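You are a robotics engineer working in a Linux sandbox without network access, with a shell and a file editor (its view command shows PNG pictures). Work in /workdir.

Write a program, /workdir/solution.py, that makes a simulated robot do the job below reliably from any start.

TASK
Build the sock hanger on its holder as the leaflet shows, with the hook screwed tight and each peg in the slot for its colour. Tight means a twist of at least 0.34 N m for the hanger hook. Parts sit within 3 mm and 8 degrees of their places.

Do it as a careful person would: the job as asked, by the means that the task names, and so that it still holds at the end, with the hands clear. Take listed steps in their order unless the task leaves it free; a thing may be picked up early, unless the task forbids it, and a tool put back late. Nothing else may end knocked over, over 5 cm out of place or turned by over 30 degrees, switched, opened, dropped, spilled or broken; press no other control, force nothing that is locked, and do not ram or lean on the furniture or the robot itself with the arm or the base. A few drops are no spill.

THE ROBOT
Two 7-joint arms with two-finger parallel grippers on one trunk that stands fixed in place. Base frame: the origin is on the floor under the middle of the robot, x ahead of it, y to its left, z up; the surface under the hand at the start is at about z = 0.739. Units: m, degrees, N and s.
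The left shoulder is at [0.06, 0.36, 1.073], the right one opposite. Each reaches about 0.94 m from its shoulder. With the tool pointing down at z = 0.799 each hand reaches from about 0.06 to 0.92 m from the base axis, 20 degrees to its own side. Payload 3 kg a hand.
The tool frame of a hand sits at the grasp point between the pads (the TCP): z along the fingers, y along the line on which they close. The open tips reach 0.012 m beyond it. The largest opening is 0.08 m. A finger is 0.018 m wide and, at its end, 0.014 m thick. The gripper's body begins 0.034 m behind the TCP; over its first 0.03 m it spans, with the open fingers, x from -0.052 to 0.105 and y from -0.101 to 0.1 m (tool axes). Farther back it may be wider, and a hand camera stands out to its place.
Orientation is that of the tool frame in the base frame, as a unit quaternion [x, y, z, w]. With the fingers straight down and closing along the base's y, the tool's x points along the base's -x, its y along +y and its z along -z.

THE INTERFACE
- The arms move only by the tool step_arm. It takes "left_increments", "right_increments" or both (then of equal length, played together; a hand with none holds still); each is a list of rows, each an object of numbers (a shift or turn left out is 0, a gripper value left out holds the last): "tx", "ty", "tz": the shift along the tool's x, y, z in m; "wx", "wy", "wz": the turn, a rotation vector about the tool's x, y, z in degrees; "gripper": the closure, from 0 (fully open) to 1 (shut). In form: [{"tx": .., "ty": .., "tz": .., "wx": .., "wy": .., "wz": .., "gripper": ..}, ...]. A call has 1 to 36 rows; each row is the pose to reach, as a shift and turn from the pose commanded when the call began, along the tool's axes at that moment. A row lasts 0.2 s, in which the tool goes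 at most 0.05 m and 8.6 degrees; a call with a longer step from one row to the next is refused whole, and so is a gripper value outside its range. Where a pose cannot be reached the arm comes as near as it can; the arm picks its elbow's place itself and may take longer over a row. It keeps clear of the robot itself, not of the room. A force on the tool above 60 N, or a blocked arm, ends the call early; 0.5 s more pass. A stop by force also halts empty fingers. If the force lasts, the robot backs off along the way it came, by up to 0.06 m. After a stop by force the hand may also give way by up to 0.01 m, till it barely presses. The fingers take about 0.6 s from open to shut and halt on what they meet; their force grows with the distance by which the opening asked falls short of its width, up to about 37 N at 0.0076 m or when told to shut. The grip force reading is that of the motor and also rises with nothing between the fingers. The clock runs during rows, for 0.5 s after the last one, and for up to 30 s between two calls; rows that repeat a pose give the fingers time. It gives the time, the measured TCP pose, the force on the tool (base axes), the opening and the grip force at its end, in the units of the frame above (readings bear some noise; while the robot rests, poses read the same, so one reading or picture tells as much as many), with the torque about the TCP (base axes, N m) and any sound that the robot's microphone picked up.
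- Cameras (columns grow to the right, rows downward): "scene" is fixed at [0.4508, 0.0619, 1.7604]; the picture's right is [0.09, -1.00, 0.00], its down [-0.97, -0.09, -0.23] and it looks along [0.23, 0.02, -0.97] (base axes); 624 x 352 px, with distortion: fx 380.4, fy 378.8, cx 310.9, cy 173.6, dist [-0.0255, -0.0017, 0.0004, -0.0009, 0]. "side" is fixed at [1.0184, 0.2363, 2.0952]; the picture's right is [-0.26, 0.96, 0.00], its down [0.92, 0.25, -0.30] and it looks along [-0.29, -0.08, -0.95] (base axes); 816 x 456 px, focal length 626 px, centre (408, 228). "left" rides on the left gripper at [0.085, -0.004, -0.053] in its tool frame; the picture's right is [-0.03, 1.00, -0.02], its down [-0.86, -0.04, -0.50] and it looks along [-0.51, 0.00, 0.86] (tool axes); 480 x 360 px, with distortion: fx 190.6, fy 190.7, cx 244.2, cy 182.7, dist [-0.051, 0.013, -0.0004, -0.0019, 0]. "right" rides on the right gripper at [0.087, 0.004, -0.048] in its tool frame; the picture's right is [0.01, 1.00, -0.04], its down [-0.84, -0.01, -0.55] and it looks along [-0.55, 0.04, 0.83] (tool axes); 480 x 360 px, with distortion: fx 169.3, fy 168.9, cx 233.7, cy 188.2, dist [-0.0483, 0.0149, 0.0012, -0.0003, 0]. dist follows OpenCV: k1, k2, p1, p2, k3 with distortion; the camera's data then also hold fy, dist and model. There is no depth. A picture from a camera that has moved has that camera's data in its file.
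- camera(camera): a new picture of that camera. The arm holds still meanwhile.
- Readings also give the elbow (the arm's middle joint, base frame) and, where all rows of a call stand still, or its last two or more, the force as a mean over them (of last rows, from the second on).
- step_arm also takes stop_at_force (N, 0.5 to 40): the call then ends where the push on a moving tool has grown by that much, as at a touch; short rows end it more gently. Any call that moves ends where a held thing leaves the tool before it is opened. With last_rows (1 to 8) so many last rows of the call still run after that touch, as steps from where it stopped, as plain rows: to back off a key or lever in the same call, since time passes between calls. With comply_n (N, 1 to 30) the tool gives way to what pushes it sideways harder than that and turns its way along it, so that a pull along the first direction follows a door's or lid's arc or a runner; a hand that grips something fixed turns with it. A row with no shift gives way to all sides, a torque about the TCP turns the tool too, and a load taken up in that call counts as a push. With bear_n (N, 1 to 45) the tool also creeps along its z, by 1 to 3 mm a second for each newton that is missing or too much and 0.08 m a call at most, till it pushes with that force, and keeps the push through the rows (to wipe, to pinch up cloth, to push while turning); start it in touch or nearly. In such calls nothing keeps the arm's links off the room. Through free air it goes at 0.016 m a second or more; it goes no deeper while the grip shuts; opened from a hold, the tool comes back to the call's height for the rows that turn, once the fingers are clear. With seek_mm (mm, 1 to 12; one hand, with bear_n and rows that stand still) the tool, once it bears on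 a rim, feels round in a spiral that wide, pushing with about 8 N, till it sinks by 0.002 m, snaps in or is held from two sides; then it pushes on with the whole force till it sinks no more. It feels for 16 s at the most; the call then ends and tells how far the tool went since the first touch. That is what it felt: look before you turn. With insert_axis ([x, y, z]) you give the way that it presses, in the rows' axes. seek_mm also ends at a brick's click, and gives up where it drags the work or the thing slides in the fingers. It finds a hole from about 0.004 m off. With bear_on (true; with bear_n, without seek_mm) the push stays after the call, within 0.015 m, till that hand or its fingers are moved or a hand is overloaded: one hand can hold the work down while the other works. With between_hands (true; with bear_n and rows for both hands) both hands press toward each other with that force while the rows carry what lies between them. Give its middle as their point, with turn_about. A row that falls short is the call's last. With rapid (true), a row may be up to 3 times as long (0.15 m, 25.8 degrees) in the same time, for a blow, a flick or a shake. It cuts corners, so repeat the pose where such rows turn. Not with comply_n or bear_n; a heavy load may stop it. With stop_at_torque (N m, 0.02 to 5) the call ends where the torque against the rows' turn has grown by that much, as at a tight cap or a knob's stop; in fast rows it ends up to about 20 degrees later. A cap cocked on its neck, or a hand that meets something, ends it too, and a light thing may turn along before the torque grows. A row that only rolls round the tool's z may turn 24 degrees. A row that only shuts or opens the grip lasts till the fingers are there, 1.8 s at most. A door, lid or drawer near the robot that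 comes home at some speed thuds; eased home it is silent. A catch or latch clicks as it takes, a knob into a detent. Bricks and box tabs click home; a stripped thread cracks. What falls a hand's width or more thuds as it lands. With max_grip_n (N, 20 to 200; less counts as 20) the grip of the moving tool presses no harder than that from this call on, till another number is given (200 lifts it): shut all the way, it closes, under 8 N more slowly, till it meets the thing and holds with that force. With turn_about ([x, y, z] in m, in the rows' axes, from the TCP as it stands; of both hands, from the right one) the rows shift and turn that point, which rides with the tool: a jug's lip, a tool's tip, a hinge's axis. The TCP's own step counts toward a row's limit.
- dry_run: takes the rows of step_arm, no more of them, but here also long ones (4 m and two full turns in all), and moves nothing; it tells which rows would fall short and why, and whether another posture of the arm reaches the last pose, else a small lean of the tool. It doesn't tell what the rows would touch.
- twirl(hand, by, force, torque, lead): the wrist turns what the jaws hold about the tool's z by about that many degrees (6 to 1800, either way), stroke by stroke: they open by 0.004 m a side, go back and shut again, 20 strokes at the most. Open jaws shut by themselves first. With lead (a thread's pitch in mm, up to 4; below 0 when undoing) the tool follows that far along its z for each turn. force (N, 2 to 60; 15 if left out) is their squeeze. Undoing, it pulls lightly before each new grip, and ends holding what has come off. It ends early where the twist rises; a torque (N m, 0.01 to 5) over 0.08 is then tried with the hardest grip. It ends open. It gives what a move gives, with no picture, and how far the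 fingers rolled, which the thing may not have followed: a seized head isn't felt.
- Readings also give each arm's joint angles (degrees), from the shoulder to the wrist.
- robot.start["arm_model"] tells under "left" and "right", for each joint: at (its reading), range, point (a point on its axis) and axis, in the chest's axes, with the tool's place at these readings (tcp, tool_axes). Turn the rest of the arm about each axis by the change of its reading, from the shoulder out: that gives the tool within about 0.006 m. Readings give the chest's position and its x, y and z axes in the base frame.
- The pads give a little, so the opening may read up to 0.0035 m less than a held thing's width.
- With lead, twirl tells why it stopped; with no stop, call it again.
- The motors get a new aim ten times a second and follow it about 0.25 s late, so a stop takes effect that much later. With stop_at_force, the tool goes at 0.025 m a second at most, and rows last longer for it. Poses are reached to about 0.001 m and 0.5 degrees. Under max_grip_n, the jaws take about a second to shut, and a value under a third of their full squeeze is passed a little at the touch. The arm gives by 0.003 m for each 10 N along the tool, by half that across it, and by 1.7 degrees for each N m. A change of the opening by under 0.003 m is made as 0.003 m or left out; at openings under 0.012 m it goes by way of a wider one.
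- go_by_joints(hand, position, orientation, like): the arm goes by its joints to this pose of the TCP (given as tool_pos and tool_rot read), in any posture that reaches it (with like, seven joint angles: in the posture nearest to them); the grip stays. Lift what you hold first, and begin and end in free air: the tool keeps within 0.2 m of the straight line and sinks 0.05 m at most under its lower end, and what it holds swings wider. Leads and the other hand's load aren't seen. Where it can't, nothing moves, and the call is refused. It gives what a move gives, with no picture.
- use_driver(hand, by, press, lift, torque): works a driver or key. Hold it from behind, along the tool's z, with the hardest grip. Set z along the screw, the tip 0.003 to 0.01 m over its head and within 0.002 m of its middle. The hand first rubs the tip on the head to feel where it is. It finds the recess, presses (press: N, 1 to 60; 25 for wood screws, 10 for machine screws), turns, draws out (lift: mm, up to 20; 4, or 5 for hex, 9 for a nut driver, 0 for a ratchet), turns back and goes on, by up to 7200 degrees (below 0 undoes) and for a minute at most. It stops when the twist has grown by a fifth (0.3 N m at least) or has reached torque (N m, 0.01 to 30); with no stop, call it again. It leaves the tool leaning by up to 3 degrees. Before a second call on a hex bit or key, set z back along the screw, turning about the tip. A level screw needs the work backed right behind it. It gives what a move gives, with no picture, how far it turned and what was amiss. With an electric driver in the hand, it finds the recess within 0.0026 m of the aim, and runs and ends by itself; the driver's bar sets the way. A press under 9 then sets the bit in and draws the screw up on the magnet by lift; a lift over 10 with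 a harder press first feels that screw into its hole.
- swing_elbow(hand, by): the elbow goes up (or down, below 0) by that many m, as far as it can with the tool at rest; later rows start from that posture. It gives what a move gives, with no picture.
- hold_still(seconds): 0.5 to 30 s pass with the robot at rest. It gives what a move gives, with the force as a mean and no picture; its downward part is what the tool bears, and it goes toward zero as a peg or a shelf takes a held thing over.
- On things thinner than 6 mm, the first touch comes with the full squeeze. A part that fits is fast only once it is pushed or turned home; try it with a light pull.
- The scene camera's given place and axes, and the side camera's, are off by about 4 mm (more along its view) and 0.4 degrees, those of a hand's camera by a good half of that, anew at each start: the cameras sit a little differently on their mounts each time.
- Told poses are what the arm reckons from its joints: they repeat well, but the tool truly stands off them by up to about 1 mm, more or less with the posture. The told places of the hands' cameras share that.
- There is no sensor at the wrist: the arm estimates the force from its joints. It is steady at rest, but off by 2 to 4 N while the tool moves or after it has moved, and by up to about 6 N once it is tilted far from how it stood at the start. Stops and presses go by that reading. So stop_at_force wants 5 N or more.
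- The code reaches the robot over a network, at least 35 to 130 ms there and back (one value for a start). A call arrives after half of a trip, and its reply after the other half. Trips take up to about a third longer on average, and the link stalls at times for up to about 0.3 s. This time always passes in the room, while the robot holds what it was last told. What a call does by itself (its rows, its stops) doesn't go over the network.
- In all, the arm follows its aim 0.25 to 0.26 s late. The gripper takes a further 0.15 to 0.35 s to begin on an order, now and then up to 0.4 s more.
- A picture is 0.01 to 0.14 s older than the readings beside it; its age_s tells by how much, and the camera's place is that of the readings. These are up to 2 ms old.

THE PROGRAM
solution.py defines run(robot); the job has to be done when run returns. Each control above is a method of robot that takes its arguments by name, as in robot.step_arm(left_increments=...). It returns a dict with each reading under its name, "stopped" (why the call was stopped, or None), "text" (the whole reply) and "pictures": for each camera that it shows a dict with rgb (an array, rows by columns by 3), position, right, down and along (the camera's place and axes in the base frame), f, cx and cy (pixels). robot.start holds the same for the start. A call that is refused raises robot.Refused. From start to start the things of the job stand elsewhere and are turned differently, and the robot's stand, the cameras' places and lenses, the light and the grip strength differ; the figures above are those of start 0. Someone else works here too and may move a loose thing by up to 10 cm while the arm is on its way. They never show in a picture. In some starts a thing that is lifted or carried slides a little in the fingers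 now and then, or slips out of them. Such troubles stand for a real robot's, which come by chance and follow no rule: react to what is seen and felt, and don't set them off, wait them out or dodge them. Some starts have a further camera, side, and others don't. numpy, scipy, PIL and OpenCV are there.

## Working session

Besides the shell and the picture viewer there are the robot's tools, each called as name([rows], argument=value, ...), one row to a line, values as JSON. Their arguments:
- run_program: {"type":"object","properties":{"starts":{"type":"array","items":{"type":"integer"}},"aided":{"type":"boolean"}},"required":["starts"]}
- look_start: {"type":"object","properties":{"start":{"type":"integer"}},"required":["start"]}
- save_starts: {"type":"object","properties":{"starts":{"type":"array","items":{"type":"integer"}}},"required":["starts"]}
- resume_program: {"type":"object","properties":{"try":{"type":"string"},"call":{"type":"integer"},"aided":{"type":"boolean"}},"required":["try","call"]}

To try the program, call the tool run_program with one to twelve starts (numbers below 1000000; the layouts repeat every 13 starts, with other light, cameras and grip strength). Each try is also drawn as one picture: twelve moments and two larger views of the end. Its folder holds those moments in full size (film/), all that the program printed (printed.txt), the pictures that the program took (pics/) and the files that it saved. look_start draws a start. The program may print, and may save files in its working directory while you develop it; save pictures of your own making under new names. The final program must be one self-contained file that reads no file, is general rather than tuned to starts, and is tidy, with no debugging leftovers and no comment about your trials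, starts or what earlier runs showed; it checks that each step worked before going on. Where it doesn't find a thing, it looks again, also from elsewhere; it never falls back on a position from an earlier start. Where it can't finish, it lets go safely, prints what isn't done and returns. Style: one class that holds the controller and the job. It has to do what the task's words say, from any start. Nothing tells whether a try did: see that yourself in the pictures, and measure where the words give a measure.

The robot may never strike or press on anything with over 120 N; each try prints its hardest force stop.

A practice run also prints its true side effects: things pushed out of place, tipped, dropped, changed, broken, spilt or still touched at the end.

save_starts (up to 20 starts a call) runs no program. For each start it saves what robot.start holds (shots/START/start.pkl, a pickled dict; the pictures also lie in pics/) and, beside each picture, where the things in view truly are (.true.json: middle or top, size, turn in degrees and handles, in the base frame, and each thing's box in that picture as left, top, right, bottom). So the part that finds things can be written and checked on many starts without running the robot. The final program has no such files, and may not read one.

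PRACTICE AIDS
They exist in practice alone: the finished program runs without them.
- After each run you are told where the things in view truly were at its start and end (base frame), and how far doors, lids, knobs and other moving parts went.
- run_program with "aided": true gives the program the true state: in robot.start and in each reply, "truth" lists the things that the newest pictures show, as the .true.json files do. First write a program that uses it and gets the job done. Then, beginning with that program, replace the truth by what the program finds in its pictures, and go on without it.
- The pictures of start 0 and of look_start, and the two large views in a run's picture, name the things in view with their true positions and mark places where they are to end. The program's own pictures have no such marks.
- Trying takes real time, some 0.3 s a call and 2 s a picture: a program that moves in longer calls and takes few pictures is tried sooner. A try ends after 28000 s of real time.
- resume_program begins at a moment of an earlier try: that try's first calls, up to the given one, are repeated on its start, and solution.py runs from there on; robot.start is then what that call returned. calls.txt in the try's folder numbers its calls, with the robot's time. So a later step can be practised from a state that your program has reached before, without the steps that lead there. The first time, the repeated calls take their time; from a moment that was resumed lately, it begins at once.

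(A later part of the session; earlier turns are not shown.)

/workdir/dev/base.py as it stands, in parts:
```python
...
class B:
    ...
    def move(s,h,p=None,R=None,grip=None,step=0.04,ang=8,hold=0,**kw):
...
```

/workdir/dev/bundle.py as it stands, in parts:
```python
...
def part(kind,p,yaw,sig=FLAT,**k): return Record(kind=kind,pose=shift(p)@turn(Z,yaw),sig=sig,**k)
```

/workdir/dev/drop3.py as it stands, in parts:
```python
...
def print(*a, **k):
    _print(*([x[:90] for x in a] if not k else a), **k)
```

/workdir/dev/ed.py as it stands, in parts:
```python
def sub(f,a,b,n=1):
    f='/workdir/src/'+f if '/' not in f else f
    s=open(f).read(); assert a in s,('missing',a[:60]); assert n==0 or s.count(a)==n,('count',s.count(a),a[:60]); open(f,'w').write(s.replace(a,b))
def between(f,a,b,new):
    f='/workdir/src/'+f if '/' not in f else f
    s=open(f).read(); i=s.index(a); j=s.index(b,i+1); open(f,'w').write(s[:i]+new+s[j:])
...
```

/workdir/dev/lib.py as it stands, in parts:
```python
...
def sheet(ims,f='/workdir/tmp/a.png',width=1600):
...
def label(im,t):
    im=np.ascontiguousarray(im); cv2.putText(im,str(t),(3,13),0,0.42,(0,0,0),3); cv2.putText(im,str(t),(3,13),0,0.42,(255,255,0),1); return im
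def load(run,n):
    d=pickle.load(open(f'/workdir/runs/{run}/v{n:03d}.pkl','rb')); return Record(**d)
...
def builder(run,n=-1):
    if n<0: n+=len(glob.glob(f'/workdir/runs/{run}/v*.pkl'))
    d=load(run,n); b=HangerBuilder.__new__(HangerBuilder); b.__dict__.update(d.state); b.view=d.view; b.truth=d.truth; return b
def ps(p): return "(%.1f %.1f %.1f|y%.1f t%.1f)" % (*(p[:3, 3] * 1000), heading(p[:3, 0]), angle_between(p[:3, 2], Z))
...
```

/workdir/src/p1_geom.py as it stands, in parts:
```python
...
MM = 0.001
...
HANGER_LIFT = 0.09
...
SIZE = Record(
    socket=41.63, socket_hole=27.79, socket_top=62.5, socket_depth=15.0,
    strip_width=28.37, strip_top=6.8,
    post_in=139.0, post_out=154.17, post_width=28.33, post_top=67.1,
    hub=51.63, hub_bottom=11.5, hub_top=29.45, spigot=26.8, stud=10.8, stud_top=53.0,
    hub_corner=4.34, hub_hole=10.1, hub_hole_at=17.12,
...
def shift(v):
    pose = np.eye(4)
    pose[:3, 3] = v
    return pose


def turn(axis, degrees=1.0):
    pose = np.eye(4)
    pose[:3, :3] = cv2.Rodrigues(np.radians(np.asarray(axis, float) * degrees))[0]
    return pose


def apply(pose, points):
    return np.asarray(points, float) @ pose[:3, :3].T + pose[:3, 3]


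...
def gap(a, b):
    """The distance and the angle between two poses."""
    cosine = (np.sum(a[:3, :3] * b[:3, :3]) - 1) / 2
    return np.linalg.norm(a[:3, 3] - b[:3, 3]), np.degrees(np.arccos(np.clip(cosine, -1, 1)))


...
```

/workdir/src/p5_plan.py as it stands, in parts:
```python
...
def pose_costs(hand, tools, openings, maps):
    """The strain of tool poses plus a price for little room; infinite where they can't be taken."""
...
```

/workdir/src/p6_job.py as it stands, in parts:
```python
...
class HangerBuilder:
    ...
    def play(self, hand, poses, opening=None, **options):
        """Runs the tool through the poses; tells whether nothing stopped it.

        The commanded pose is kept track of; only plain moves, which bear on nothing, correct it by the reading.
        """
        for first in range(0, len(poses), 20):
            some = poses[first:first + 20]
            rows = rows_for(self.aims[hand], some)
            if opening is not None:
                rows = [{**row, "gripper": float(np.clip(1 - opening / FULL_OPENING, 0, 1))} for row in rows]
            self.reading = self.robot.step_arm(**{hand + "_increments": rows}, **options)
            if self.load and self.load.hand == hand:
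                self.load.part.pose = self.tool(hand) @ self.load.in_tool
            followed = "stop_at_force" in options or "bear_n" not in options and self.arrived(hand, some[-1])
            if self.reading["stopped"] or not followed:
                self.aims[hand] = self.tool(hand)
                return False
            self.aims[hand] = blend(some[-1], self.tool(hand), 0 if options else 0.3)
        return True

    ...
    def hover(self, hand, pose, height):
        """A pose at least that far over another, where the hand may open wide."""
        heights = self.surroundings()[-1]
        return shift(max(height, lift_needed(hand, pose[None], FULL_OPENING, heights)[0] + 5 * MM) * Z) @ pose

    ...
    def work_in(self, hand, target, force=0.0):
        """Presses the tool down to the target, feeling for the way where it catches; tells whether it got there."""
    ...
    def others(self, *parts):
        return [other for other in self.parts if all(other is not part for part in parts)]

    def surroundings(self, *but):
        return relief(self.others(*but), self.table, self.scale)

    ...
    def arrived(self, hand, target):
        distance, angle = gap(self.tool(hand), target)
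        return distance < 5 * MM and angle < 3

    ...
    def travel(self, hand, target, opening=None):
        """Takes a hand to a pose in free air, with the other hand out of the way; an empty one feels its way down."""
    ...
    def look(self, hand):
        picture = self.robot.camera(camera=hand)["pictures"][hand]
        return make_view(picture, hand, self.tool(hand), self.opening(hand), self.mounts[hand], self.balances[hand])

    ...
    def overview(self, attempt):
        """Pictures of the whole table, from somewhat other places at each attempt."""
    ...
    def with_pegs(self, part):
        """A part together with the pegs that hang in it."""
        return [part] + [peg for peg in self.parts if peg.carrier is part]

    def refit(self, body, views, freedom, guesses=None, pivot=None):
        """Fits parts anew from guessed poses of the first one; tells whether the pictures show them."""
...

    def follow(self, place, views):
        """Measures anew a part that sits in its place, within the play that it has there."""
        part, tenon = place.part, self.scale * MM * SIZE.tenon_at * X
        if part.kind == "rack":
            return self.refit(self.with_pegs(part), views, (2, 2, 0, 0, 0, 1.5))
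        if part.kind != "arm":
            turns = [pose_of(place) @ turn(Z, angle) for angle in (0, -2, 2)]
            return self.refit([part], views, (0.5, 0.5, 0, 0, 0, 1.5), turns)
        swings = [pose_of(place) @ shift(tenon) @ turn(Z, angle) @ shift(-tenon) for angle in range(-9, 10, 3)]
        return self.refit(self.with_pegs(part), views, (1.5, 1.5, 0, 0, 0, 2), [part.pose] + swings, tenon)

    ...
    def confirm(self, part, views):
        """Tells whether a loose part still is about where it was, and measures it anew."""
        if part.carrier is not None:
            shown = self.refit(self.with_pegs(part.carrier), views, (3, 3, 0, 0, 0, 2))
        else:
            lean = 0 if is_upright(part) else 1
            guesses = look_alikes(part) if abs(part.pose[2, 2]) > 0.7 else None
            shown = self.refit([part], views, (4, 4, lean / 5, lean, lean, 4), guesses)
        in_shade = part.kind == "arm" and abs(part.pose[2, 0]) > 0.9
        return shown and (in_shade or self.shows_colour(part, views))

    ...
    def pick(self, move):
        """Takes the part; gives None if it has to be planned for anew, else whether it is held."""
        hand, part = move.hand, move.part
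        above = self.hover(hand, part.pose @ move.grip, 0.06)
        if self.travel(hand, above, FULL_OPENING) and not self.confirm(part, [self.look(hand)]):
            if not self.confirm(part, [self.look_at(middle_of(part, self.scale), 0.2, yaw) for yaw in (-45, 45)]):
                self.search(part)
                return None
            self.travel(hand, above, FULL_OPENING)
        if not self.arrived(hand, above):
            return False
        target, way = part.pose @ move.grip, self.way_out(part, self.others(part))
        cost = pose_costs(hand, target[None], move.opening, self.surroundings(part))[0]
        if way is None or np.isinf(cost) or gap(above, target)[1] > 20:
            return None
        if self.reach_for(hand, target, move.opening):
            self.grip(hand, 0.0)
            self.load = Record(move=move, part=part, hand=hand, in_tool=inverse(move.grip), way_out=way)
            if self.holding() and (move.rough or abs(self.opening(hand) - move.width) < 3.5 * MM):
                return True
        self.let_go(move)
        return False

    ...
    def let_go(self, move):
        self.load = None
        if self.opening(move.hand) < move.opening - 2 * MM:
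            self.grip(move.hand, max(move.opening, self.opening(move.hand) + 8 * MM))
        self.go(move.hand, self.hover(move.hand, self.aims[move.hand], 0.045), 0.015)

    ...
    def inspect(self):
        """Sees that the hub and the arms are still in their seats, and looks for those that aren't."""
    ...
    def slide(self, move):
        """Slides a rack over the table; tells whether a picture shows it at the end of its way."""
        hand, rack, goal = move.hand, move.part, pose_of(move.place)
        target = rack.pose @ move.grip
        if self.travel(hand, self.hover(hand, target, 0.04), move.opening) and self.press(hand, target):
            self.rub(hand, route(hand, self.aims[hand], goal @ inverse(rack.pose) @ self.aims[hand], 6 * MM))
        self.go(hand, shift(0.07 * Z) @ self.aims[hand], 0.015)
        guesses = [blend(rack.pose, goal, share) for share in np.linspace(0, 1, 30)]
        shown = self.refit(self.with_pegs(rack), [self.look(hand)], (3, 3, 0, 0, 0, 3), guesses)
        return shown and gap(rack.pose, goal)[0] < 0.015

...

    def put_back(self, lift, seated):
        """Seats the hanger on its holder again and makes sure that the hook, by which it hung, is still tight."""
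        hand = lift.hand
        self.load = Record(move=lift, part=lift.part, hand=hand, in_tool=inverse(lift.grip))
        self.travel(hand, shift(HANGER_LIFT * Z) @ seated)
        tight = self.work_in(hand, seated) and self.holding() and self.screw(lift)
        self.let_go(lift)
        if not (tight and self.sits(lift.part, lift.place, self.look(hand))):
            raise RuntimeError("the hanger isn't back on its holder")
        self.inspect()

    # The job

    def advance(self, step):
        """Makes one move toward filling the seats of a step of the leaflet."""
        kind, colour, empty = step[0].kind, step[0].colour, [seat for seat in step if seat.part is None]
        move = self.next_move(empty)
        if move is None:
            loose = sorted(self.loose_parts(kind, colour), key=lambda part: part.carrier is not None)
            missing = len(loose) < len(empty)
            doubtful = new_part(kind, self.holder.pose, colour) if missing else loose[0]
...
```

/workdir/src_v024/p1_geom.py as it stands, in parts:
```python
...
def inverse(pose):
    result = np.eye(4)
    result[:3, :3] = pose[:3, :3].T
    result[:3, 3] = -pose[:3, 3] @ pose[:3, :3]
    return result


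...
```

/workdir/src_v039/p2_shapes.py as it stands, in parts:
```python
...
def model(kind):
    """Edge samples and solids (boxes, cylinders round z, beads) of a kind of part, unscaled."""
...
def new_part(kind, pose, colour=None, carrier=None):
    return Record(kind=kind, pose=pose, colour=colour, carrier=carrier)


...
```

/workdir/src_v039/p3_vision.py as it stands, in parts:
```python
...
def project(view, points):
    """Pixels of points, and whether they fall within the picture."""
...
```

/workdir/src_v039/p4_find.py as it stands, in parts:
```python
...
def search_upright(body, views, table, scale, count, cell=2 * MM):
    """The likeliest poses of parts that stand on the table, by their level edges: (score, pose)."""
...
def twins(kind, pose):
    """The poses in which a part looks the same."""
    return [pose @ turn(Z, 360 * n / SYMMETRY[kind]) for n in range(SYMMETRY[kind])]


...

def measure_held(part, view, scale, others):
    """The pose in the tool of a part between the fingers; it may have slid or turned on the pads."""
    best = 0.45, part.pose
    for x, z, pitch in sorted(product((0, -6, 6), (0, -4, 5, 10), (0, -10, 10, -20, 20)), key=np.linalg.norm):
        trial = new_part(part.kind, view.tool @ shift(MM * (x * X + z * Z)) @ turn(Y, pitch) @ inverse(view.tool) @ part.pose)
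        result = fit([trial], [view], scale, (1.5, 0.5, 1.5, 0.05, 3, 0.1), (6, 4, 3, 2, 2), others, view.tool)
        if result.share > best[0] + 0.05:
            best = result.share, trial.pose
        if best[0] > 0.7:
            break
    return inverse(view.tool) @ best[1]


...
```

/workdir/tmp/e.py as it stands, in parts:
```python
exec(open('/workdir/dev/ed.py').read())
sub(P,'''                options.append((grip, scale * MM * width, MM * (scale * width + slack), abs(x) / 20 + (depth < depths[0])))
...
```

```bash
cd /workdir && grep -n "=next_move\|refit peg\|=pick" runs/042_start109/log.txt | sed -n 28,70p | sed 's/  */ /g' | cut -c1-210; cat src/p5_plan.py
```

```text
1159: =next_move move[76.5 right peg/yellow(830.3 -166.7 757.1|y-80.5 t85.8) grip(0.6 -7.8 -25.2|y-167.7 t85.8) end(722.6 -150.0 757.2|y90.0 t85.8) final=station] cpu5.0
1168: refit peg 0.88 n85 /1 d [ 0.2 -0.2 0.1] [-0.6 -0.4 0.2] (830.5 -166.9 757.1|y-80.3 t85.5) TRUE d[-0.3 -0.2 -0.8] y99.0 t85
1176: =pick True 
1253: =next_move move[75.7 right peg/yellow(721.1 -159.2 757.0|y111.6 t85.6) grip(-2.3 -8.1 -31.8|y64.0 t95.0) end(740.0 -132.6 757.2|y-0.0 t85.8) final=station] cpu5.7
1262: refit peg 0.89 n87 /1 d [0.2 0.3 0. ] [ 0. -0.1 -0.2] (721.3 -158.9 757.0|y111.4 t85.7) TRUE d[ 0.1 0.1 -0.8] y-68.0 t85
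1270: =pick True 
1346: =next_move move[67.0 left peg/yellow(739.8 -132.2 757.3|y-2.7 t86.0) grip(-3.9 -8.3 -30.7|y-47.3 t111.3) end(724.2 372.5 757.4|y120.0 t86.0) final=station] cpu6.4
1357: refit peg 0.93 n81 /1 d [0.1 0.3 0. ] [ 0. -0.5 -0.1] (740.0 -131.9 757.3|y-2.7 t85.9) TRUE d[-0.2 0.5 -1.2] y177.0 t85
1378: =next_move move[67.0 left peg/yellow(740.0 -131.9 757.3|y-2.7 t85.9) grip(-3.9 -8.3 -30.7|y-46.8 t111.4) end(724.3 372.4 757.4|y120.0 t85.9) final=station] cpu6.0
1388: refit peg 0.92 n80 /1 d [-0.2 0. 0. ] [-0.1 -0.6 -0. ] (739.8 -131.8 757.3|y-2.8 t85.9) TRUE d[-0.1 0.4 -1.2] y177.0 t85
1409: =next_move move[66.9 left peg/yellow(739.8 -131.8 757.3|y-2.8 t85.9) grip(-3.8 -8.4 -30.7|y-46.2 t111.3) end(724.3 372.4 757.3|y120.0 t85.9) final=station] cpu5.9
1419: refit peg 0.95 n83 /1 d [ 0.1 0.1 -0. ] [-0.1 -0.2 -0.1] (739.9 -131.7 757.3|y-2.8 t86.0) TRUE d[-0.1 0.4 -1.2] y177.0 t85
1440: =next_move move[66.9 left peg/yellow(739.9 -131.7 757.3|y-2.8 t86.0) grip(-3.8 -8.4 -30.7|y-46.0 t111.3) end(724.3 372.3 757.3|y120.0 t86.0) final=station] cpu6.0
1450: refit peg 0.95 n82 /1 d [ 0. -0. 0.] [ 0.1 -0.3 -0.1] (739.9 -131.8 757.4|y-2.9 t85.9) TRUE d[-0.1 0.4 -1.2] y177.0 t85
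1471: =next_move move[66.9 left peg/yellow(739.9 -131.8 757.4|y-2.9 t85.9) grip(-3.7 -8.4 -30.7|y-45.7 t111.3) end(724.4 362.3 757.4|y120.0 t85.9) final=station] cpu5.9
1481: refit peg 0.97 n83 /1 d [-0.2 -0.2 -0. ] [-0.1 -0.2 0. ] (739.7 -131.9 757.3|y-2.9 t86.0) TRUE d[ 0.1 0.5 -1.2] y177.0 t85
1502: =next_move move[66.9 left peg/yellow(739.7 -131.9 757.3|y-2.9 t86.0) grip(-3.7 -8.4 -30.7|y-45.5 t111.3) end(724.4 372.2 757.3|y120.0 t86.0) final=station] cpu5.6
1512: refit peg 0.97 n83 /1 d [0.2 0.4 0. ] [-0.1 -0.2 0. ] (739.9 -131.5 757.3|y-2.9 t86.0) TRUE d[-0.2 0.1 -1.3] y177.0 t85
1533: =next_move move[66.9 left peg/yellow(739.9 -131.5 757.3|y-2.9 t86.0) grip(-3.6 -8.4 -30.7|y-45.2 t111.3) end(724.4 362.2 757.3|y120.0 t86.0) final=station] cpu5.8
1543: refit peg 0.95 n82 /1 d [-0.1 -0.4 0. ] [ 0.1 -0.2 -0.1] (739.8 -131.9 757.4|y-2.9 t85.9) TRUE d[-0. 0.5 -1.3] y177.0 t85
1564: =next_move move[66.9 left peg/yellow(739.8 -131.9 757.4|y-2.9 t85.9) grip(-3.6 -8.4 -30.7|y-45.0 t111.3) end(724.4 362.2 757.3|y120.0 t85.9) final=station] cpu5.9
1574: refit peg 0.97 n83 /1 d [-0.2 0.3 0. ] [-0. -0.2 -0. ] (739.6 -131.6 757.4|y-2.9 t85.9) TRUE d[ 0.1 0.2 -1.3] y177.0 t85
1595: =next_move move[66.8 left peg/yellow(739.6 -131.6 757.4|y-2.9 t85.9) grip(-3.6 -8.4 -30.7|y-44.8 t111.3) end(724.4 372.2 757.3|y120.0 t85.9) final=station] cpu6.2
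1605: refit peg 0.94 n81 /1 d [ 0.4 -0.3 -0. ] [-0.1 -0.2 0. ] (740.0 -131.8 757.4|y-2.9 t85.9) TRUE d[-0.2 0.5 -1.3] y177.0 t85
1613: =pick True 
1690: =next_move move[20.3 left peg/yellow(744.2 353.6 756.9|y86.1 t86.1) grip(7.7 0.0 5.1|y-0.0 t135.0) end(656.1 -267.4 838.0|y84.5 t0.0) final=station] cpu3.3
1699: refit peg 0.95 n80 /1 d [ 0.4 -0. -0.1] [ 0.5 0.4 -0. ] (744.6 353.5 756.8|y78.3 t86.4) TRUE d[-0.3 -0.4 -1. ] y-103.0 t85
1707: =pick True 
1738: refit peg 0.80 n36 /18 d [ 0.1 -0.7 -16.2] [0. 0.1 0.2] (656.3 -265.7 823.0|y84.4 t0.0) TRUE d[-0.3 -0.3 -0.3] y-102.0 t0
1746: =next_move move[1.6 right peg/yellow(656.3 -265.7 824.0|y84.4 t0.0) grip(0.0 0.0 13.0|y-150.0 t180.0) end(702.7 43.4 835.9|y133.1 t0.0) final=yellow peg of arm 2] 
1807: =pick None cpu3.4
1826: =next_move move[1.6 right peg/yellow(656.4 -265.7 824.0|y84.4 t0.0) grip(0.0 0.0 13.0|y-150.0 t180.0) end(702.5 43.4 835.9|y133.2 t0.0) final=yellow peg of arm 2] 
1885: =pick None cpu3.6
1904: =next_move move[1.6 right peg/yellow(656.4 -265.7 824.0|y84.4 t0.0) grip(0.0 0.0 13.0|y-150.0 t180.0) end(702.7 43.9 835.9|y133.2 t0.0) final=yellow peg of arm 2] 
1963: =pick None cpu3.5
1982: =next_move move[1.6 right peg/yellow(656.4 -265.7 824.0|y84.4 t0.0) grip(0.0 0.0 13.0|y-150.0 t180.0) end(702.6 43.5 835.9|y133.2 t0.0) final=yellow peg of arm 2] 
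2041: =pick None cpu3.4
2060: =next_move move[1.6 right peg/yellow(656.4 -265.7 824.0|y84.4 t0.0) grip(0.0 0.0 13.0|y-150.0 t180.0) end(702.6 43.5 835.9|y133.2 t0.0) final=yellow peg of arm 2] 
2119: =pick None cpu3.8
2138: =next_move move[1.6 right peg/yellow(656.4 -265.7 824.0|y84.4 t0.0) grip(0.0 0.0 13.0|y-150.0 t180.0) end(702.7 43.2 835.9|y133.1 t0.0) final=yellow peg of arm 2] 
2197: =pick None cpu4.0
2216: =next_move move[1.6 right peg/yellow(656.4 -265.7 824.0|y84.4 t0.0) grip(0.0 0.0 13.0|y-150.0 t180.0) end(702.6 43.3 835.9|y133.1 t0.0) final=yellow peg of arm 2] 
2275: =pick None cpu3.9
# ----------------------------------------------------------------- reach and clearance

def posture(hand, tools):
    """Roughly how an arm with its elbow up stands for each of the tool poses."""
    axes, shoulder = tools[..., :3, :3], SHOULDER * (1, SIDES[hand], 1)
    flange = tools[..., :3, 3] - WRIST_BACK * axes[..., 2]
    home = unit((shoulder - flange) * (1, 1, 0))
    offset = unit(np.einsum("...i,...ij->...j", home, axes) * (1, 1, 0))
    wrist = flange + WRIST_OFFSET * np.einsum("...ij,...j->...i", axes, offset)
    stretch = np.linalg.norm(shoulder - wrist, axis=-1)
    corner = np.arccos(np.clip((FOREARM ** 2 + stretch ** 2 - UPPER_ARM ** 2) / (2 * FOREARM * stretch), -1, 1))
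    rise = np.arcsin((shoulder - wrist)[..., 2] / stretch)
    slope = np.arctan2(-axes[..., 2, 2], -(home * axes[..., 2]).sum(-1))
    roll = SIDES[hand] * np.degrees(np.arctan2(offset[..., 1], offset[..., 0]))
    return Record(shoulder=shoulder, wrist=wrist, stretch=stretch, roll=wrapped(roll - ROLL_MIDDLE),
                  bend=np.degrees(slope - corner - rise) - 12,
                  sideways=np.degrees(np.arcsin(np.abs(np.cross(home, axes[..., 2])[..., 2]).clip(0, 1))))


def strain(hand, tools):
    """How awkward tool poses are for an arm; infinite where it can't take them."""
    arm = posture(hand, tools)
    lean = np.degrees(np.arccos(-tools[..., 2, 2].clip(-1, 1)))
    roll_left = ROLL_RANGE - np.abs(arm.roll) - 0.4 * arm.sideways
    cost = lean / 15 + 4 * ramp(arm.stretch, 0.685, 0.717) + ramp(roll_left, 90, 0) + 2 * ramp(arm.bend, 5, -30)
    return np.where((arm.stretch < 0.717) & (roll_left > 8) & (arm.bend > -30), cost, np.inf)


def route(hand, start, end, step=0.04, turn_step=8.0):
    """Tool poses from start to end along a line, turning the way round that the wrist can."""
    lean = angle_between(start[:3, 2], end[:3, 2])
    axis = unit(np.cross(Z, end[:3, 2] @ start[:3, :3]))
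    twist = heading((inverse(start @ turn(axis, lean)) @ end)[:3, 0])
    expected = SIDES[hand] * (posture(hand, start).roll - posture(hand, end).roll)
    twist = expected + wrapped(twist - expected)
    way = end[:3, 3] - start[:3, 3]
    count = int(max(np.linalg.norm(way) / step, np.hypot(lean, twist) / turn_step)) + 1
    return [shift(t * way) @ start @ turn(axis, t * lean) @ turn(Z, t * twist)
            for t in np.arange(1, count + 1) / count]


def rows_for(origin, poses):
    """The rows for step_arm; their rotation vectors run on beyond half a turn."""
    rows, last = [], np.zeros(3)
    for pose in poses:
        step = inverse(origin) @ pose
        vector = rotation_of(step)
        last = min((vector, vector - 360 * unit(vector)), key=lambda v: np.linalg.norm(v - last))
        rows.append(dict(zip(("tx", "ty", "tz", "wx", "wy", "wz"), np.r_[step[:3, 3], last].tolist())))
    return rows


def surface_points(boxes, spacing):
    points = []
    for low, high in boxes:
        steps = [np.linspace(a, b, int((b - a) / spacing) + 2) for a, b in zip(low, high)]
        grid = np.array(list(product(*steps)))
        points.append(grid[((grid == low) | (grid == high)).any(1)])
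    return np.vstack(points)


@lru_cache(maxsize=None)
def hand_points():
    """Points on a shut hand in its tool frame, how they move as it opens, and the room to keep under them."""
    fingers = surface_points(finger_boxes(0.01 * MM), 7 * MM)
    body = np.vstack([surface_points(MM * np.array(HAND_FRONT), 10 * MM),
                      surface_points(MM * np.array(HAND_BACK), 25 * MM)])
    points, counts = np.vstack([fingers, body]), (len(fingers), len(body))
    return points, np.sign(points[:, 1]) * np.repeat((0.5, 0), counts), MM * np.repeat((0.5, 5), counts)


@lru_cache(maxsize=None)
def part_points(kind):
    shape = model(kind)
    return np.vstack([shape.corners, shape.points[::3]])


def cells_of(points):
    return (points[..., :2] - AREA[0]) / MM


def relief(parts, table, scale):
    """Height maps of the table with the parts on it, which are widened by each of the margins."""
    heights = np.full(np.int32(cells_of(AREA[1])), table, np.float32)
    pieces = [piece for part in parts for piece in np.split(
        apply(part.pose, scale * model(part.kind).corners), model(part.kind).piece_ends)]
    for piece in sorted(pieces, key=lambda piece: piece[:, 2].max()):
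        hull = cv2.convexHull(np.int32(16 * cells_of(piece)[:, ::-1]))
        cv2.fillConvexPoly(heights, hull, piece[:, 2].max(), shift=4)
    maps = []
    for more in np.diff([0, *MARGIN_COSTS]):
        heights = cv2.dilate(heights, cv2.getStructuringElement(cv2.MORPH_ELLIPSE, (2 * int(more) + 1,) * 2))
        maps.append(heights)
    return np.array(maps)


def depth_in(heights, points):
    """How far points lie under a height map, or under each of several."""
    cells = np.int32(cells_of(points) + 0.5).clip(0, np.array(heights.shape[-2:]) - 1)
    return heights[..., cells[..., 0], cells[..., 1]] - points[..., 2]


def placed(poses, points):
    return points @ poses[:, :3, :3].transpose(0, 2, 1) + poses[:, None, :3, 3]


def hand_depth(tools, openings, heights, spacing=1):
    """How far the hand reaches under a height map at each tool pose."""
    points, spread, room = (values[::spacing] for values in hand_points())
    points = placed(tools, points) + spread[:, None] * np.reshape(openings, (-1, 1, 1)) * tools[:, None, :3, 1]
    return (depth_in(heights, points) + room).max(-1)


def lift_needed(hand, tools, openings, heights):
    """How far each tool pose has to go up for hand and forearm to clear a height map."""
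    arm = posture(hand, tools)
    disc = 0.035 * np.array(list(product(range(-2, 3), range(-2, 3), [-2])))
    forearm = [(arm.wrist + back * unit(arm.shoulder - arm.wrist))[:, None] + disc for back in (0.0, 0.13)]
    return np.maximum(hand_depth(tools, openings, heights), depth_in(heights, np.hstack(forearm)).max(-1))


def pose_costs(hand, tools, openings, maps):
    """The strain of tool poses plus a price for little room; infinite where they can't be taken."""
    costs, openings = np.full(len(tools), np.inf), np.broadcast_to(openings, len(tools))
    level = (np.abs(tools[:, 2, 1]) < 0.38) & (tools[:, 2, 2] < -0.2)
    costs[level] = np.maximum(strain(hand, tools[level]), strain(hand, shift(0.08 * Z) @ tools[level]))
    possible = np.flatnonzero(np.isfinite(costs))
    for first in range(0, len(possible), 40):
        some = possible[first:first + 40]
        touching = lift_needed(hand, tools[some], openings[some], maps) > 0
        costs[some] += np.where(touching.T, list(MARGIN_COSTS.values()), 0).max(1)
    return costs + 10 * np.abs(tools[:, 2, 1])


def way_free(part, scale, roofs, walls, centre):
    """The shift, away from the centre if it can be, that brings a part out from under other things, or None."""
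    points = apply(part.pose, scale * part_points(part.kind)) + DRAG_HEIGHT * Z
    outward = heading(points.mean(0) - centre)
    for length, angle in sorted(product(range(0, 150, 10), range(-120, 121, 15)), key=lambda way: way[0] + abs(way[1]) / 2):
        way = length * MM * turn(Z, outward + angle)[:3, 0]
        if depth_in(roofs, points + way).max() < 0:
            blocked = [np.sum(depth_in(walls, points + share * way) > 0) for share in np.linspace(0, 1, 20)]
            if max(blocked) == blocked[0]:
                return way + 4 * MM * unit(way)
    return None


def ways_off(rack, point, scale, walls, ground):
    """Shifts that slide a rack over the table to leave more room at a point, each with its gain, the best first."""
    def room(way):
        return min(np.linalg.norm(rim + way - point, axis=1).min(), ROOM_TO_REACH)

    rim, ways = apply(rack.pose, scale * part_points("rack") * (1, 1, 0) + 2 * MM * Z), []
    core = (rim + rack.pose[:3, 3]) / 2 * (1, 1, 0)
    for angle in range(0, 360, 10):
        for way in np.outer(np.arange(0.01, 0.25, 0.01), turn(Z, angle)[:3, 0]):
            more_blocked = np.sum(depth_in(walls, rim + way) > 0) - np.sum(depth_in(walls, rim) > 0)
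            if more_blocked > 1 or not depth_in(ground, core + way).all():
                break
            ways.append((room(way) - room(0 * way) - np.linalg.norm(way) / 10, way))
    return sorted((entry for entry in ways if entry[0] > 0.01), key=lambda entry: -entry[0])


# -------------------------------------------------------------------------------- grips

def faces_of(kind):
    """The sides from which a part can be taken, in mm.

    Each has a frame (z outward, y along the closing line), its height in that frame, the part's width,
    the slack of the open fingers, the places along x and the depths for the pads, and the tool's pitches.
    """
    s, wide = SIZE, range(-60, 61, 15)
    if kind == "hub":
        half = (s.hub_top - s.hub_bottom) / 2
        return [(turn(Z, yaw) @ shift((s.hub_top - half) * Z) @ turn(Y, side), s.hub / 2 if side % 180 else half,
                 s.hub, 16, (0,) if side % 180 else (0, -14, 14), (14, 8), wide)
                for yaw, side in product(range(0, 360, 90), repeat=2) if yaw < 180]
    if kind == "arm":
        across = s.arm_top - s.arm_bottom, s.arm_width
        return [(shift((s.arm_top - across[0] / 2) * Z - 20 * X) @ turn(X, 90 * side), across[side % 2] / 2,
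                 across[1 - side % 2], (15, 34)[side % 2], (-15, 20, 55) if side else range(-15, 76, 15), (13, 7.5),
                 wide if side else range(-60, 61, 10)) for side in range(4)]
    if kind == "hook":
        ring = shift(s.ring_at * Z)
        return ([(ring @ turn(Y, angle), s.ring, s.wire, 19, (0,), (13,), (-30, 0, 30)) for angle in range(-105, 121, 15)]
                + [(ring @ turn(Z, yaw) @ turn(Y, 90), s.wire / 2, 2 * s.ring + s.wire, 16, (0,), (13, 10, 8),
                    range(-40, 41, 5)) for yaw in (90, 270)])
    if kind == "rack":
        return [(turn(Z, yaw), s.rack_top, 70, 0, (0,), (0,), range(-30, 31, 15)) for yaw in (-30, 30)]
    heads = [shift(s.head_height / 2 * Z) @ turn(Z, yaw) for yaw in range(0, 360, 15)]
    return ([(head, s.head_height / 2, s.head - 1, 9, (0,), (9.3,), range(-40, 41, 10)) for head in heads[:12]]
            + [(head @ turn(Y, 90), s.head / 2, s.head - 1, 12, (0,), (16.5,), range(-60, 61, 5)) for head in heads])


def grip_set(poses, widths, openings, prices):
    return Record(poses=np.array(poses), widths=np.array(widths), openings=np.array(openings), prices=np.array(prices))


@lru_cache(maxsize=None)
def firm_grips(kind, scale):
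    """The grips in which a part lies flat between the pads: tool poses in its frame, widths, openings and prices."""
    options, points = [], scale * part_points(kind)
    for frame, top, width, slack, places, depths, pitches in faces_of(kind):
        boxes = np.vstack([finger_boxes(MM * (scale * width + 3)), grown(MM * np.array(HAND_FRONT + HAND_BACK), 3 * MM)])
        for x, depth, yaw, pitch in product(places, depths, (0, 180), pitches):
            grip = scaled(frame, scale * MM) @ dipped(pointing_down(MM * (scale * (x * X + top * Z) - depth * Z), yaw, pitch))
            local = apply(inverse(grip), points)[:, None]
            if not ((local > boxes[:, 0]) & (local < boxes[:, 1])).all(-1).any():
                price = abs(x) / 20 + (depth < depths[0]) + 4 * (kind == "arm" and x < 0)
                options.append((grip, scale * MM * width, MM * (scale * width + slack), price))
    return grip_set(*zip(*options))


def rough_grips(part, scale, heights, count=300000):
    """Grips that only get some of a part between the pads, enough to bring it to a free spot; no width is known.

    They are drawn at random and sifted, with ever more points of the hand, for those that clear the part and a height map.
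    """
    random, spine = np.random.default_rng(0), apply(part.pose, scale * MM * np.array(SPINE[part.kind]))
    heights, found = np.maximum(heights, relief([part], 0, scale)[1]), []
    while len(found) < 12 and sum(len(lot[0]) for lot in found) < 30:
        openings = MM * random.uniform(20, 78, count)
        on_pads = MM * random.uniform((-4, -12, 0), (4, 12, 8), (count, 3))
        turns = Rotation.from_euler("ZYX", random.uniform((0, 115, -21), (360, 245, 21), (count, 3)), degrees=True)
        tools = np.tile(np.eye(4), (count, 1, 1))
        tools[:, :3, :3], tools[:, :3, 3] = turns.as_matrix(), random.choice(spine, count) - turns.apply(on_pads)
        skews = tools[:, :3, 1] @ unit(spine[-1] - spine[0])
        levers = np.linalg.norm(tools[:, :3, 3] - part.pose[:3, 3], axis=1)
        prices = 20 * (openings + levers + skews ** 4) + np.abs(on_pads) @ (100, 200, 200)
        costs = prices + np.min([strain(hand, tools) for hand in HANDS], 0)
        kept = np.argsort(costs)[:np.isfinite(costs).sum()]
        for spacing in (131, 43, 13, 3):
            kept = kept[:3000 * spacing]
            kept = kept[hand_depth(tools[kept], openings[kept], heights, spacing) < 0]
        found.append((inverse(part.pose) @ tools[kept], np.nan * kept, openings[kept], prices[kept]))
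    return grip_set(*map(np.concatenate, zip(*found)))


def dipped(tool):
    """The pose in which the lowest corner of the pads is as high as the given tool point."""
    return shift(MM * (np.abs(tool[2, :3]) @ (9, 20, 12)) * Z) @ tool


def ways_in(kind):
    """The poses, in the frame of its place, in which a part may be let go; a peg may stand proud at first."""
    count = 12 if kind == "hook" else SYMMETRY[kind]
    heights = (0, 9 * MM, 14 * MM, PUSH_FIT_LENGTH) if kind == "peg" else (0,)
    return [shift(height * Z) @ turn(Z, 360 * n / count) for height in heights for n in range(count)]


def free_spots(part, maps, ground, centre, scale):
    """Poses on free spots of the table round the centre in which a part can be put down on its way."""
    room = cv2.distanceTransform(ground & (maps[0] < centre[2] + MM), cv2.DIST_L2, 3)
    spots = level_grid(centre[2], 0.01).reshape(-1, 3)
    merits = depth_in(room, spots * (1, 1, 0)).clip(0, 100) - 120 * np.linalg.norm(spots - centre, axis=1)
    poses, resting = [], ways_to_rest(part, scale)
    for hand in HANDS * 3:
        in_reach = np.linalg.norm((spots - SHOULDER * (1, SIDES[hand], 1))[:, :2], axis=1) < 0.73
        best = spots[np.where(in_reach, merits, -np.inf).argmax()]
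        poses += [shift(best) @ turn(Z, yaw) @ pose for yaw, pose in product(range(0, 360, 30), resting)]
        merits[np.linalg.norm(spots - best, axis=1) < 0.1] = -np.inf
    points = placed(np.array(poses), scale * part_points(part.kind))
    room_to_topple = 10 + 0.35 * (points[..., 2] - centre[2]) / MM
    return np.array(poses)[(depth_in(room, points * (1, 1, 0)) > room_to_topple).all(1)]


def ways_to_rest(part, scale):
    """Poses over the origin in which to put a part down: about as it lies, upright, and on the way to upright."""
    poses = [scaled(pose, scale) for pose in rests(part.kind)]
    nearest = min((twin for pose in poses for twin in twins(part.kind, pose)), key=lambda pose: tilt_between(pose, part.pose))
    if part.kind == "peg" or nearest[2, 2] > 0.999:
        return [nearest]
    return [nearest] + [pose for pose in poses if pose[2, 2] > 0.7 or part.kind != "hook" and abs(pose[2, 0]) > 0.999]


def ways_down(part, rest, scale):
    """The poses, in the frame of a resting pose, from which a part tips into it when let go."""
    corners, ups, ways = scale * model(part.kind).corners, [rest[2, :3]], []
    if 3 < tilt_between(rest, part.pose) < tilt_between(ways_to_rest(part, scale)[0], part.pose) + 1:
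        ups.append(part.pose[2, :3])
    if part.kind == "hook" and rest[2, 2] > 0.999:
        ups += [apply(turn(Z, yaw) @ turn(Y, 30), Z) for yaw in range(0, 360, 90)]
    for up in ups:
        pivot = corners[np.argmin(corners @ up)]
        tilt = turn(unit(np.cross(up, ups[0])), angle_between(up, ups[0]))
        ways.append(shift(pivot + np.min((corners - pivot) @ ups[0]) * ups[0]) @ tilt @ shift(-pivot))
    return ways


def lowest_of(part, scale):
    return apply(part.pose, scale * model(part.kind).corners)[:, 2].min()


def holding_costs(poses, grips, maps):
    """Costs by pose of the part, hand and grip."""
    return np.reshape([[pose_costs(hand, pose @ grips.poses, grips.openings, maps) + grips.prices / 2 for hand in HANDS]
                       for pose in poses], (len(poses), len(HANDS), len(grips.poses)))


def ending_costs(ends, grips, maps):
    """Holding costs for pairs of a place and a way in, plus a price for letting go short of the place."""
    costs = holding_costs([pose_of(place) @ way for place, way in ends], grips, maps)
    return costs + np.reshape([300 * np.linalg.norm(way[:3, 3]) for _, way in ends], (-1, 1, 1))


def fitting_costs(kind, ends, grips):
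    """Pegs are best held from above and across their slot; the hook along its axis, for a long first stroke."""
    if kind != "hook":
        off_axis = np.linalg.norm(grips.poses[:, :2, 3], axis=1) > MM
        return (kind == "peg") * (3 * REGRIP_COST * off_axis + 1.5 * np.abs(grips.poses[:, 0, 1]))
    tools = np.reshape([pose_of(place) @ way for place, way in ends], (-1, 1, 4, 4)) @ grips.poses
    costs = np.stack([np.abs(SIDES[hand] * posture(hand, tools).roll - 90) / 40 for hand in HANDS], 1)
    return np.where((grips.poses[:, 2, 2] < -0.999) & (np.abs(grips.poses[:, 0, 3]) < MM), costs, np.inf)


def new_place(local, on=None, depth=0.0, part=None, wants_push=False, **names):
    """Where a part goes: it sinks in by depth, at the pose local of the part that fills the place it is on."""
    return Record(local=local, on=on, depth=depth, part=part, wants_push=wants_push, **names)


def pose_of(place):
    if place.on is None:
        return place.local
    return (pose_of(place.on) if place.on.part is None else place.on.part.pose) @ place.local


def stand_in(seat):
    return new_part(seat.kind, pose_of(seat))


def onward_costs(goal_costs, stops, stop_costs):
    """For each stop, what the cheapest chain of moves from there to a goal costs."""
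    first = {}
    taking = stop_costs[[first.setdefault(id(place), number) for number, (place, _) in enumerate(stops)]]
    onward = np.full(len(stops), np.inf)
    for _ in range(4):
        ends = np.vstack([goal_costs, stop_costs + onward[:, None, None]])
        onward = (taking + ends.min(0)).min((1, 2)) + REGRIP_COST
    return onward


def cheapest_move(part, grips, ends, costs, rival=Record(cost=np.inf)):
    """The move with the least of the costs by end, hand and grip, unless the rival is as cheap."""
    if costs.min(initial=np.inf) >= rival.cost:
        return rival
    end, hand, grip = np.unravel_index(costs.argmin(), costs.shape)
    return Record(cost=costs.min(), part=part, hand=HANDS[hand], grip=grips.poses[grip], width=grips.widths[grip],
                  opening=grips.openings[grip], rough=np.isnan(grips.widths[grip]), place=ends[end][0], way=ends[end][1])
```

```bash
cd /workdir && cat dev/ed.py && python - <<'E'
exec(open('/workdir/dev/ed.py').read())
sub(J,'''followed = "stop_at_force" in options or "bear_n" not in options and self.arrived(hand, some[-1])''','''followed = "stop_at_force" in options or "bear_n" in options or self.arrived(hand, some[-1])''')
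sub(J,'''        hand, part = move.hand, move.part
        above = self.hover(hand, part.pose @ move.grip, 0.06)
''','''        hand, part, planned = move.hand, move.part, move.part.pose @ move.grip
        above = self.hover(hand, planned, 0.06)
''')
sub(J,'''        cost = pose_costs(hand, target[None], move.opening, self.surroundings(part))[0]
        if way is None or np.isinf(cost) or gap(above, target)[1] > 20:
''','''        distance, angle = gap(planned, target)
        cramped = np.isinf(pose_costs(hand, target[None], move.opening, self.surroundings(part))[0])
        if way is None or angle > 20 or cramped and (distance > MM or angle > 1):
''')
sub(J,'''    def follow(self, place, views):''','''    def follow_rack(self, rack, views, guesses=None):
        """Measures a rack anew, together with its pegs, even if it has been pushed away."""
        body, freedom = self.with_pegs(rack), (3, 3, 0, 0, 0, 2)
        return self.refit(body, views, freedom, guesses) or self.refit(
            body, views, freedom, rack_guesses(body, views, self.table, self.scale, self.others(*body)))

    def follow(self, place, views):''')
sub(J,'''            return self.refit(self.with_pegs(part), views, (2, 2, 0, 0, 0, 1.5))''','''            return self.follow_rack(part, views)''')
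sub(J,'''            shown = self.refit(self.with_pegs(part.carrier), views, (3, 3, 0, 0, 0, 2))''','''            shown = self.follow_rack(part.carrier, views)''')
sub(J,'''        shown = self.refit(self.with_pegs(rack), [self.look(hand)], (3, 3, 0, 0, 0, 3), guesses)
''','''        shown = self.follow_rack(rack, [self.look(hand)], guesses) or self.follow_rack(rack, self.overview(0))
''')
between(J,'''    def put_back(self, lift, seated):''','''    # The job
''','''    def put_back(self, lift, seated):
        """Seats the hanger on its holder again; the hook, by which it hung, then has to be tried for tightness anew."""
        hand = lift.hand
        self.load = Record(move=lift, part=lift.part, hand=hand, in_tool=inverse(lift.grip))
        self.travel(hand, shift(HANGER_LIFT * Z) @ seated)
        self.work_in(hand, seated)
        self.let_go(lift)
        lift.part.pose = seated @ inverse(lift.grip)
        self.inspect()
        lift.place.part = None

''')
sub(F,'''def measure_held(''','''def rack_guesses(body, views, table, scale, others):
    """The likeliest poses for a rack, with the pegs that it holds, that has been pushed and turned a little."""
    last = body[0].pose
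    found = search_upright([new_part(part.kind, inverse(last) @ part.pose) for part in body], views, table, scale, 5)
    poses = [min(twins("rack", pose), key=lambda twin: gap(twin, last)[1]) @ shift(n * scale * MM * SIZE.rack_pitch * X)
             for _, pose in found for n in (-1, 0, 1)]
    return [pose for pose in poses if all(gap(pose, other.pose)[0] > 0.07 for other in others if other.kind == "rack")]


def measure_held(''')
E
sed -n '/def put_back/,/def advance/p' src/p6_job.py; grep -n "MARGIN_COSTS =\|ROUGH_COST =\|REGRIP_COST =\|MOST_MOVES =\|TIGHT_TWIST =" src/*.py
cd dev; OMP_NUM_THREADS=1 python - <<'E'
from lib import *
rng=np.random.default_rng(0)
for n in (106,107,108,109,110):
    b=builder('042_start109',n)
    rack=[p for p in b.parts if p.kind=='rack' and p.pose[0,3]<0.7][0]
    t=time.time(); r=b.follow_rack(rack,[b.view]); print(n,r,ps(rack.pose),round(time.time()-t,1))
E
```

```text
def sub(f,a,b,n=1):
    f='/workdir/src/'+f if '/' not in f else f
    s=open(f).read(); assert a in s,('missing',a[:60]); assert n==0 or s.count(a)==n,('count',s.count(a),a[:60]); open(f,'w').write(s.replace(a,b))
def between(f,a,b,new):
    f='/workdir/src/'+f if '/' not in f else f
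    s=open(f).read(); i=s.index(a); j=s.index(b,i+1); open(f,'w').write(s[:i]+new+s[j:])
G,S,V,F,P,J='p1_geom.py p2_shapes.py p3_vision.py p4_find.py p5_plan.py p6_job.py'.split()
    def put_back(self, lift, seated):
        """Seats the hanger on its holder again; the hook, by which it hung, then has to be tried for tightness anew."""
        hand = lift.hand
        self.load = Record(move=lift, part=lift.part, hand=hand, in_tool=inverse(lift.grip))
        self.travel(hand, shift(HANGER_LIFT * Z) @ seated)
        self.work_in(hand, seated)
        self.let_go(lift)
        lift.part.pose = seated @ inverse(lift.grip)
        self.inspect()
        lift.place.part = None

    # The job

    def advance(self, step):
src/p1_geom.py:38:MARGIN_COSTS = {1: np.inf, 3: 6.0, 6: 2.0, 12: 0.7}
src/p1_geom.py:39:REGRIP_COST = 6.0
src/p1_geom.py:40:ROUGH_COST = 45.0
src/p1_geom.py:41:MOST_MOVES = 60
src/p1_geom.py:55:TIGHT_TWIST = 0.6
106 True (674.3 -310.1 748.0|y84.4 t0.0) 0.1
107 True (667.3 -309.7 748.0|y77.9 t0.0) 2.3
108 True (668.6 -312.5 748.0|y77.9 t0.0) 2.4
109 True (668.3 -311.7 748.0|y78.0 t0.0) 2.4
110 True (668.1 -312.4 748.0|y78.0 t0.0) 2.4
```

```bash
cd /workdir/dev; OMP_NUM_THREADS=1 python - <<'E'
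from lib import *
rng=np.random.default_rng(0)
for n in (0,1,2,3,99,100,101,102,103,104,105,106,107,108,109,110,111,112,113):
    b=builder('042_start109',max(n,14)); v=load('042_start109',n).view
    v.mount=b.mounts[v.hand]
    rack=[p for p in b.parts if p.kind=='rack' and p.pose[0,3]<0.7][0]
    true=rack.pose.copy()
    a=rng.uniform(0,360); m=shift(rng.uniform(0.02,0.1)*turn(Z,a)[:3,0])@true@turn(Z,rng.uniform(-20,20))@inverse(true)
    for p in b.with_pegs(rack): p.pose=m@p.pose
    vis=project(v,apply(true,b.scale*model('rack').corners))[1].mean()
    r=b.follow_rack(rack,[v]); print(n,r,'vis %.2f'%vis,np.round(gap(true,rack.pose),3) if r else '')
E
```

```text
0 True vis 1.00 [0.    0.044]
1 True vis 1.00 [0.001 0.144]
2 False vis 0.00 
3 False vis 0.69 
99 False vis 1.00 
100 False vis 0.00 
101 False vis 1.00 
102 False vis 0.00 
103 False vis 0.00 
104 False vis 0.44 
105 False vis 0.00 
106 True vis 0.62 [0.002 0.117]
107 True vis 0.62 [0.007 6.495]
108 True vis 0.75 [0.006 6.475]
109 True vis 1.00 [0.006 6.371]
110 True vis 1.00 [0.007 6.37 ]
111 True vis 1.00 [0.006 6.226]
112 True vis 1.00 [0.007 6.717]
113 True vis 1.00 [0.006 6.365]
```

```bash
cd /workdir; dev/ln 042_start108 855 960 170 | grep -v "^ #\|travel"; cd dev; rm -f ../tmp/a.png; OMP_NUM_THREADS=1 python - <<'E'
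from lib import *
ims=[]
for n in range(42,50):
    v=load('042_start108',n).view
    ims.append(label(v.rgb[::-1,::-1].copy(),n))
sheet(ims,width=1950)
E
```

```text
 DROP peg yellow
 =deliver False 
 search peg/yellow(775.4 -9.8 906.6|y-42.7 t0.3)
 look_at [ 0.7754 -0.0098 0.7356] 0.3 -70
 PIC 42 left
 look_at [ 0.7754 -0.0098 0.7356] 0.3 70
 PIC 43 right
 look_at [ 0.754 -0.082 0.8116] 0.16 -110
 PIC 44 right
 look_at [ 0.754 -0.082 0.8116] 0.16 0
 PIC 45 right
 look_at [ 0.754 -0.082 0.8116] 0.16 110
 PIC 46 right
 overview 0
 PIC 47 right
 PIC 48 right
 PIC 49 left
 PIC 50 left
 PIC 51 left
 =overview [view47,view48,view49,view50,view51] 
 look_at [ 0.754 -0.082 0.8046] 0.16 -110
 PIC 52 right
 look_at [ 0.754 -0.082 0.8046] 0.16 0
 PIC 53 right
 look_at [ 0.754 -0.082 0.8046] 0.16 110
 PIC 54 right
 overview 1
 PIC 55 right
 PIC 56 right
 PIC 57 left
 PIC 58 left
```

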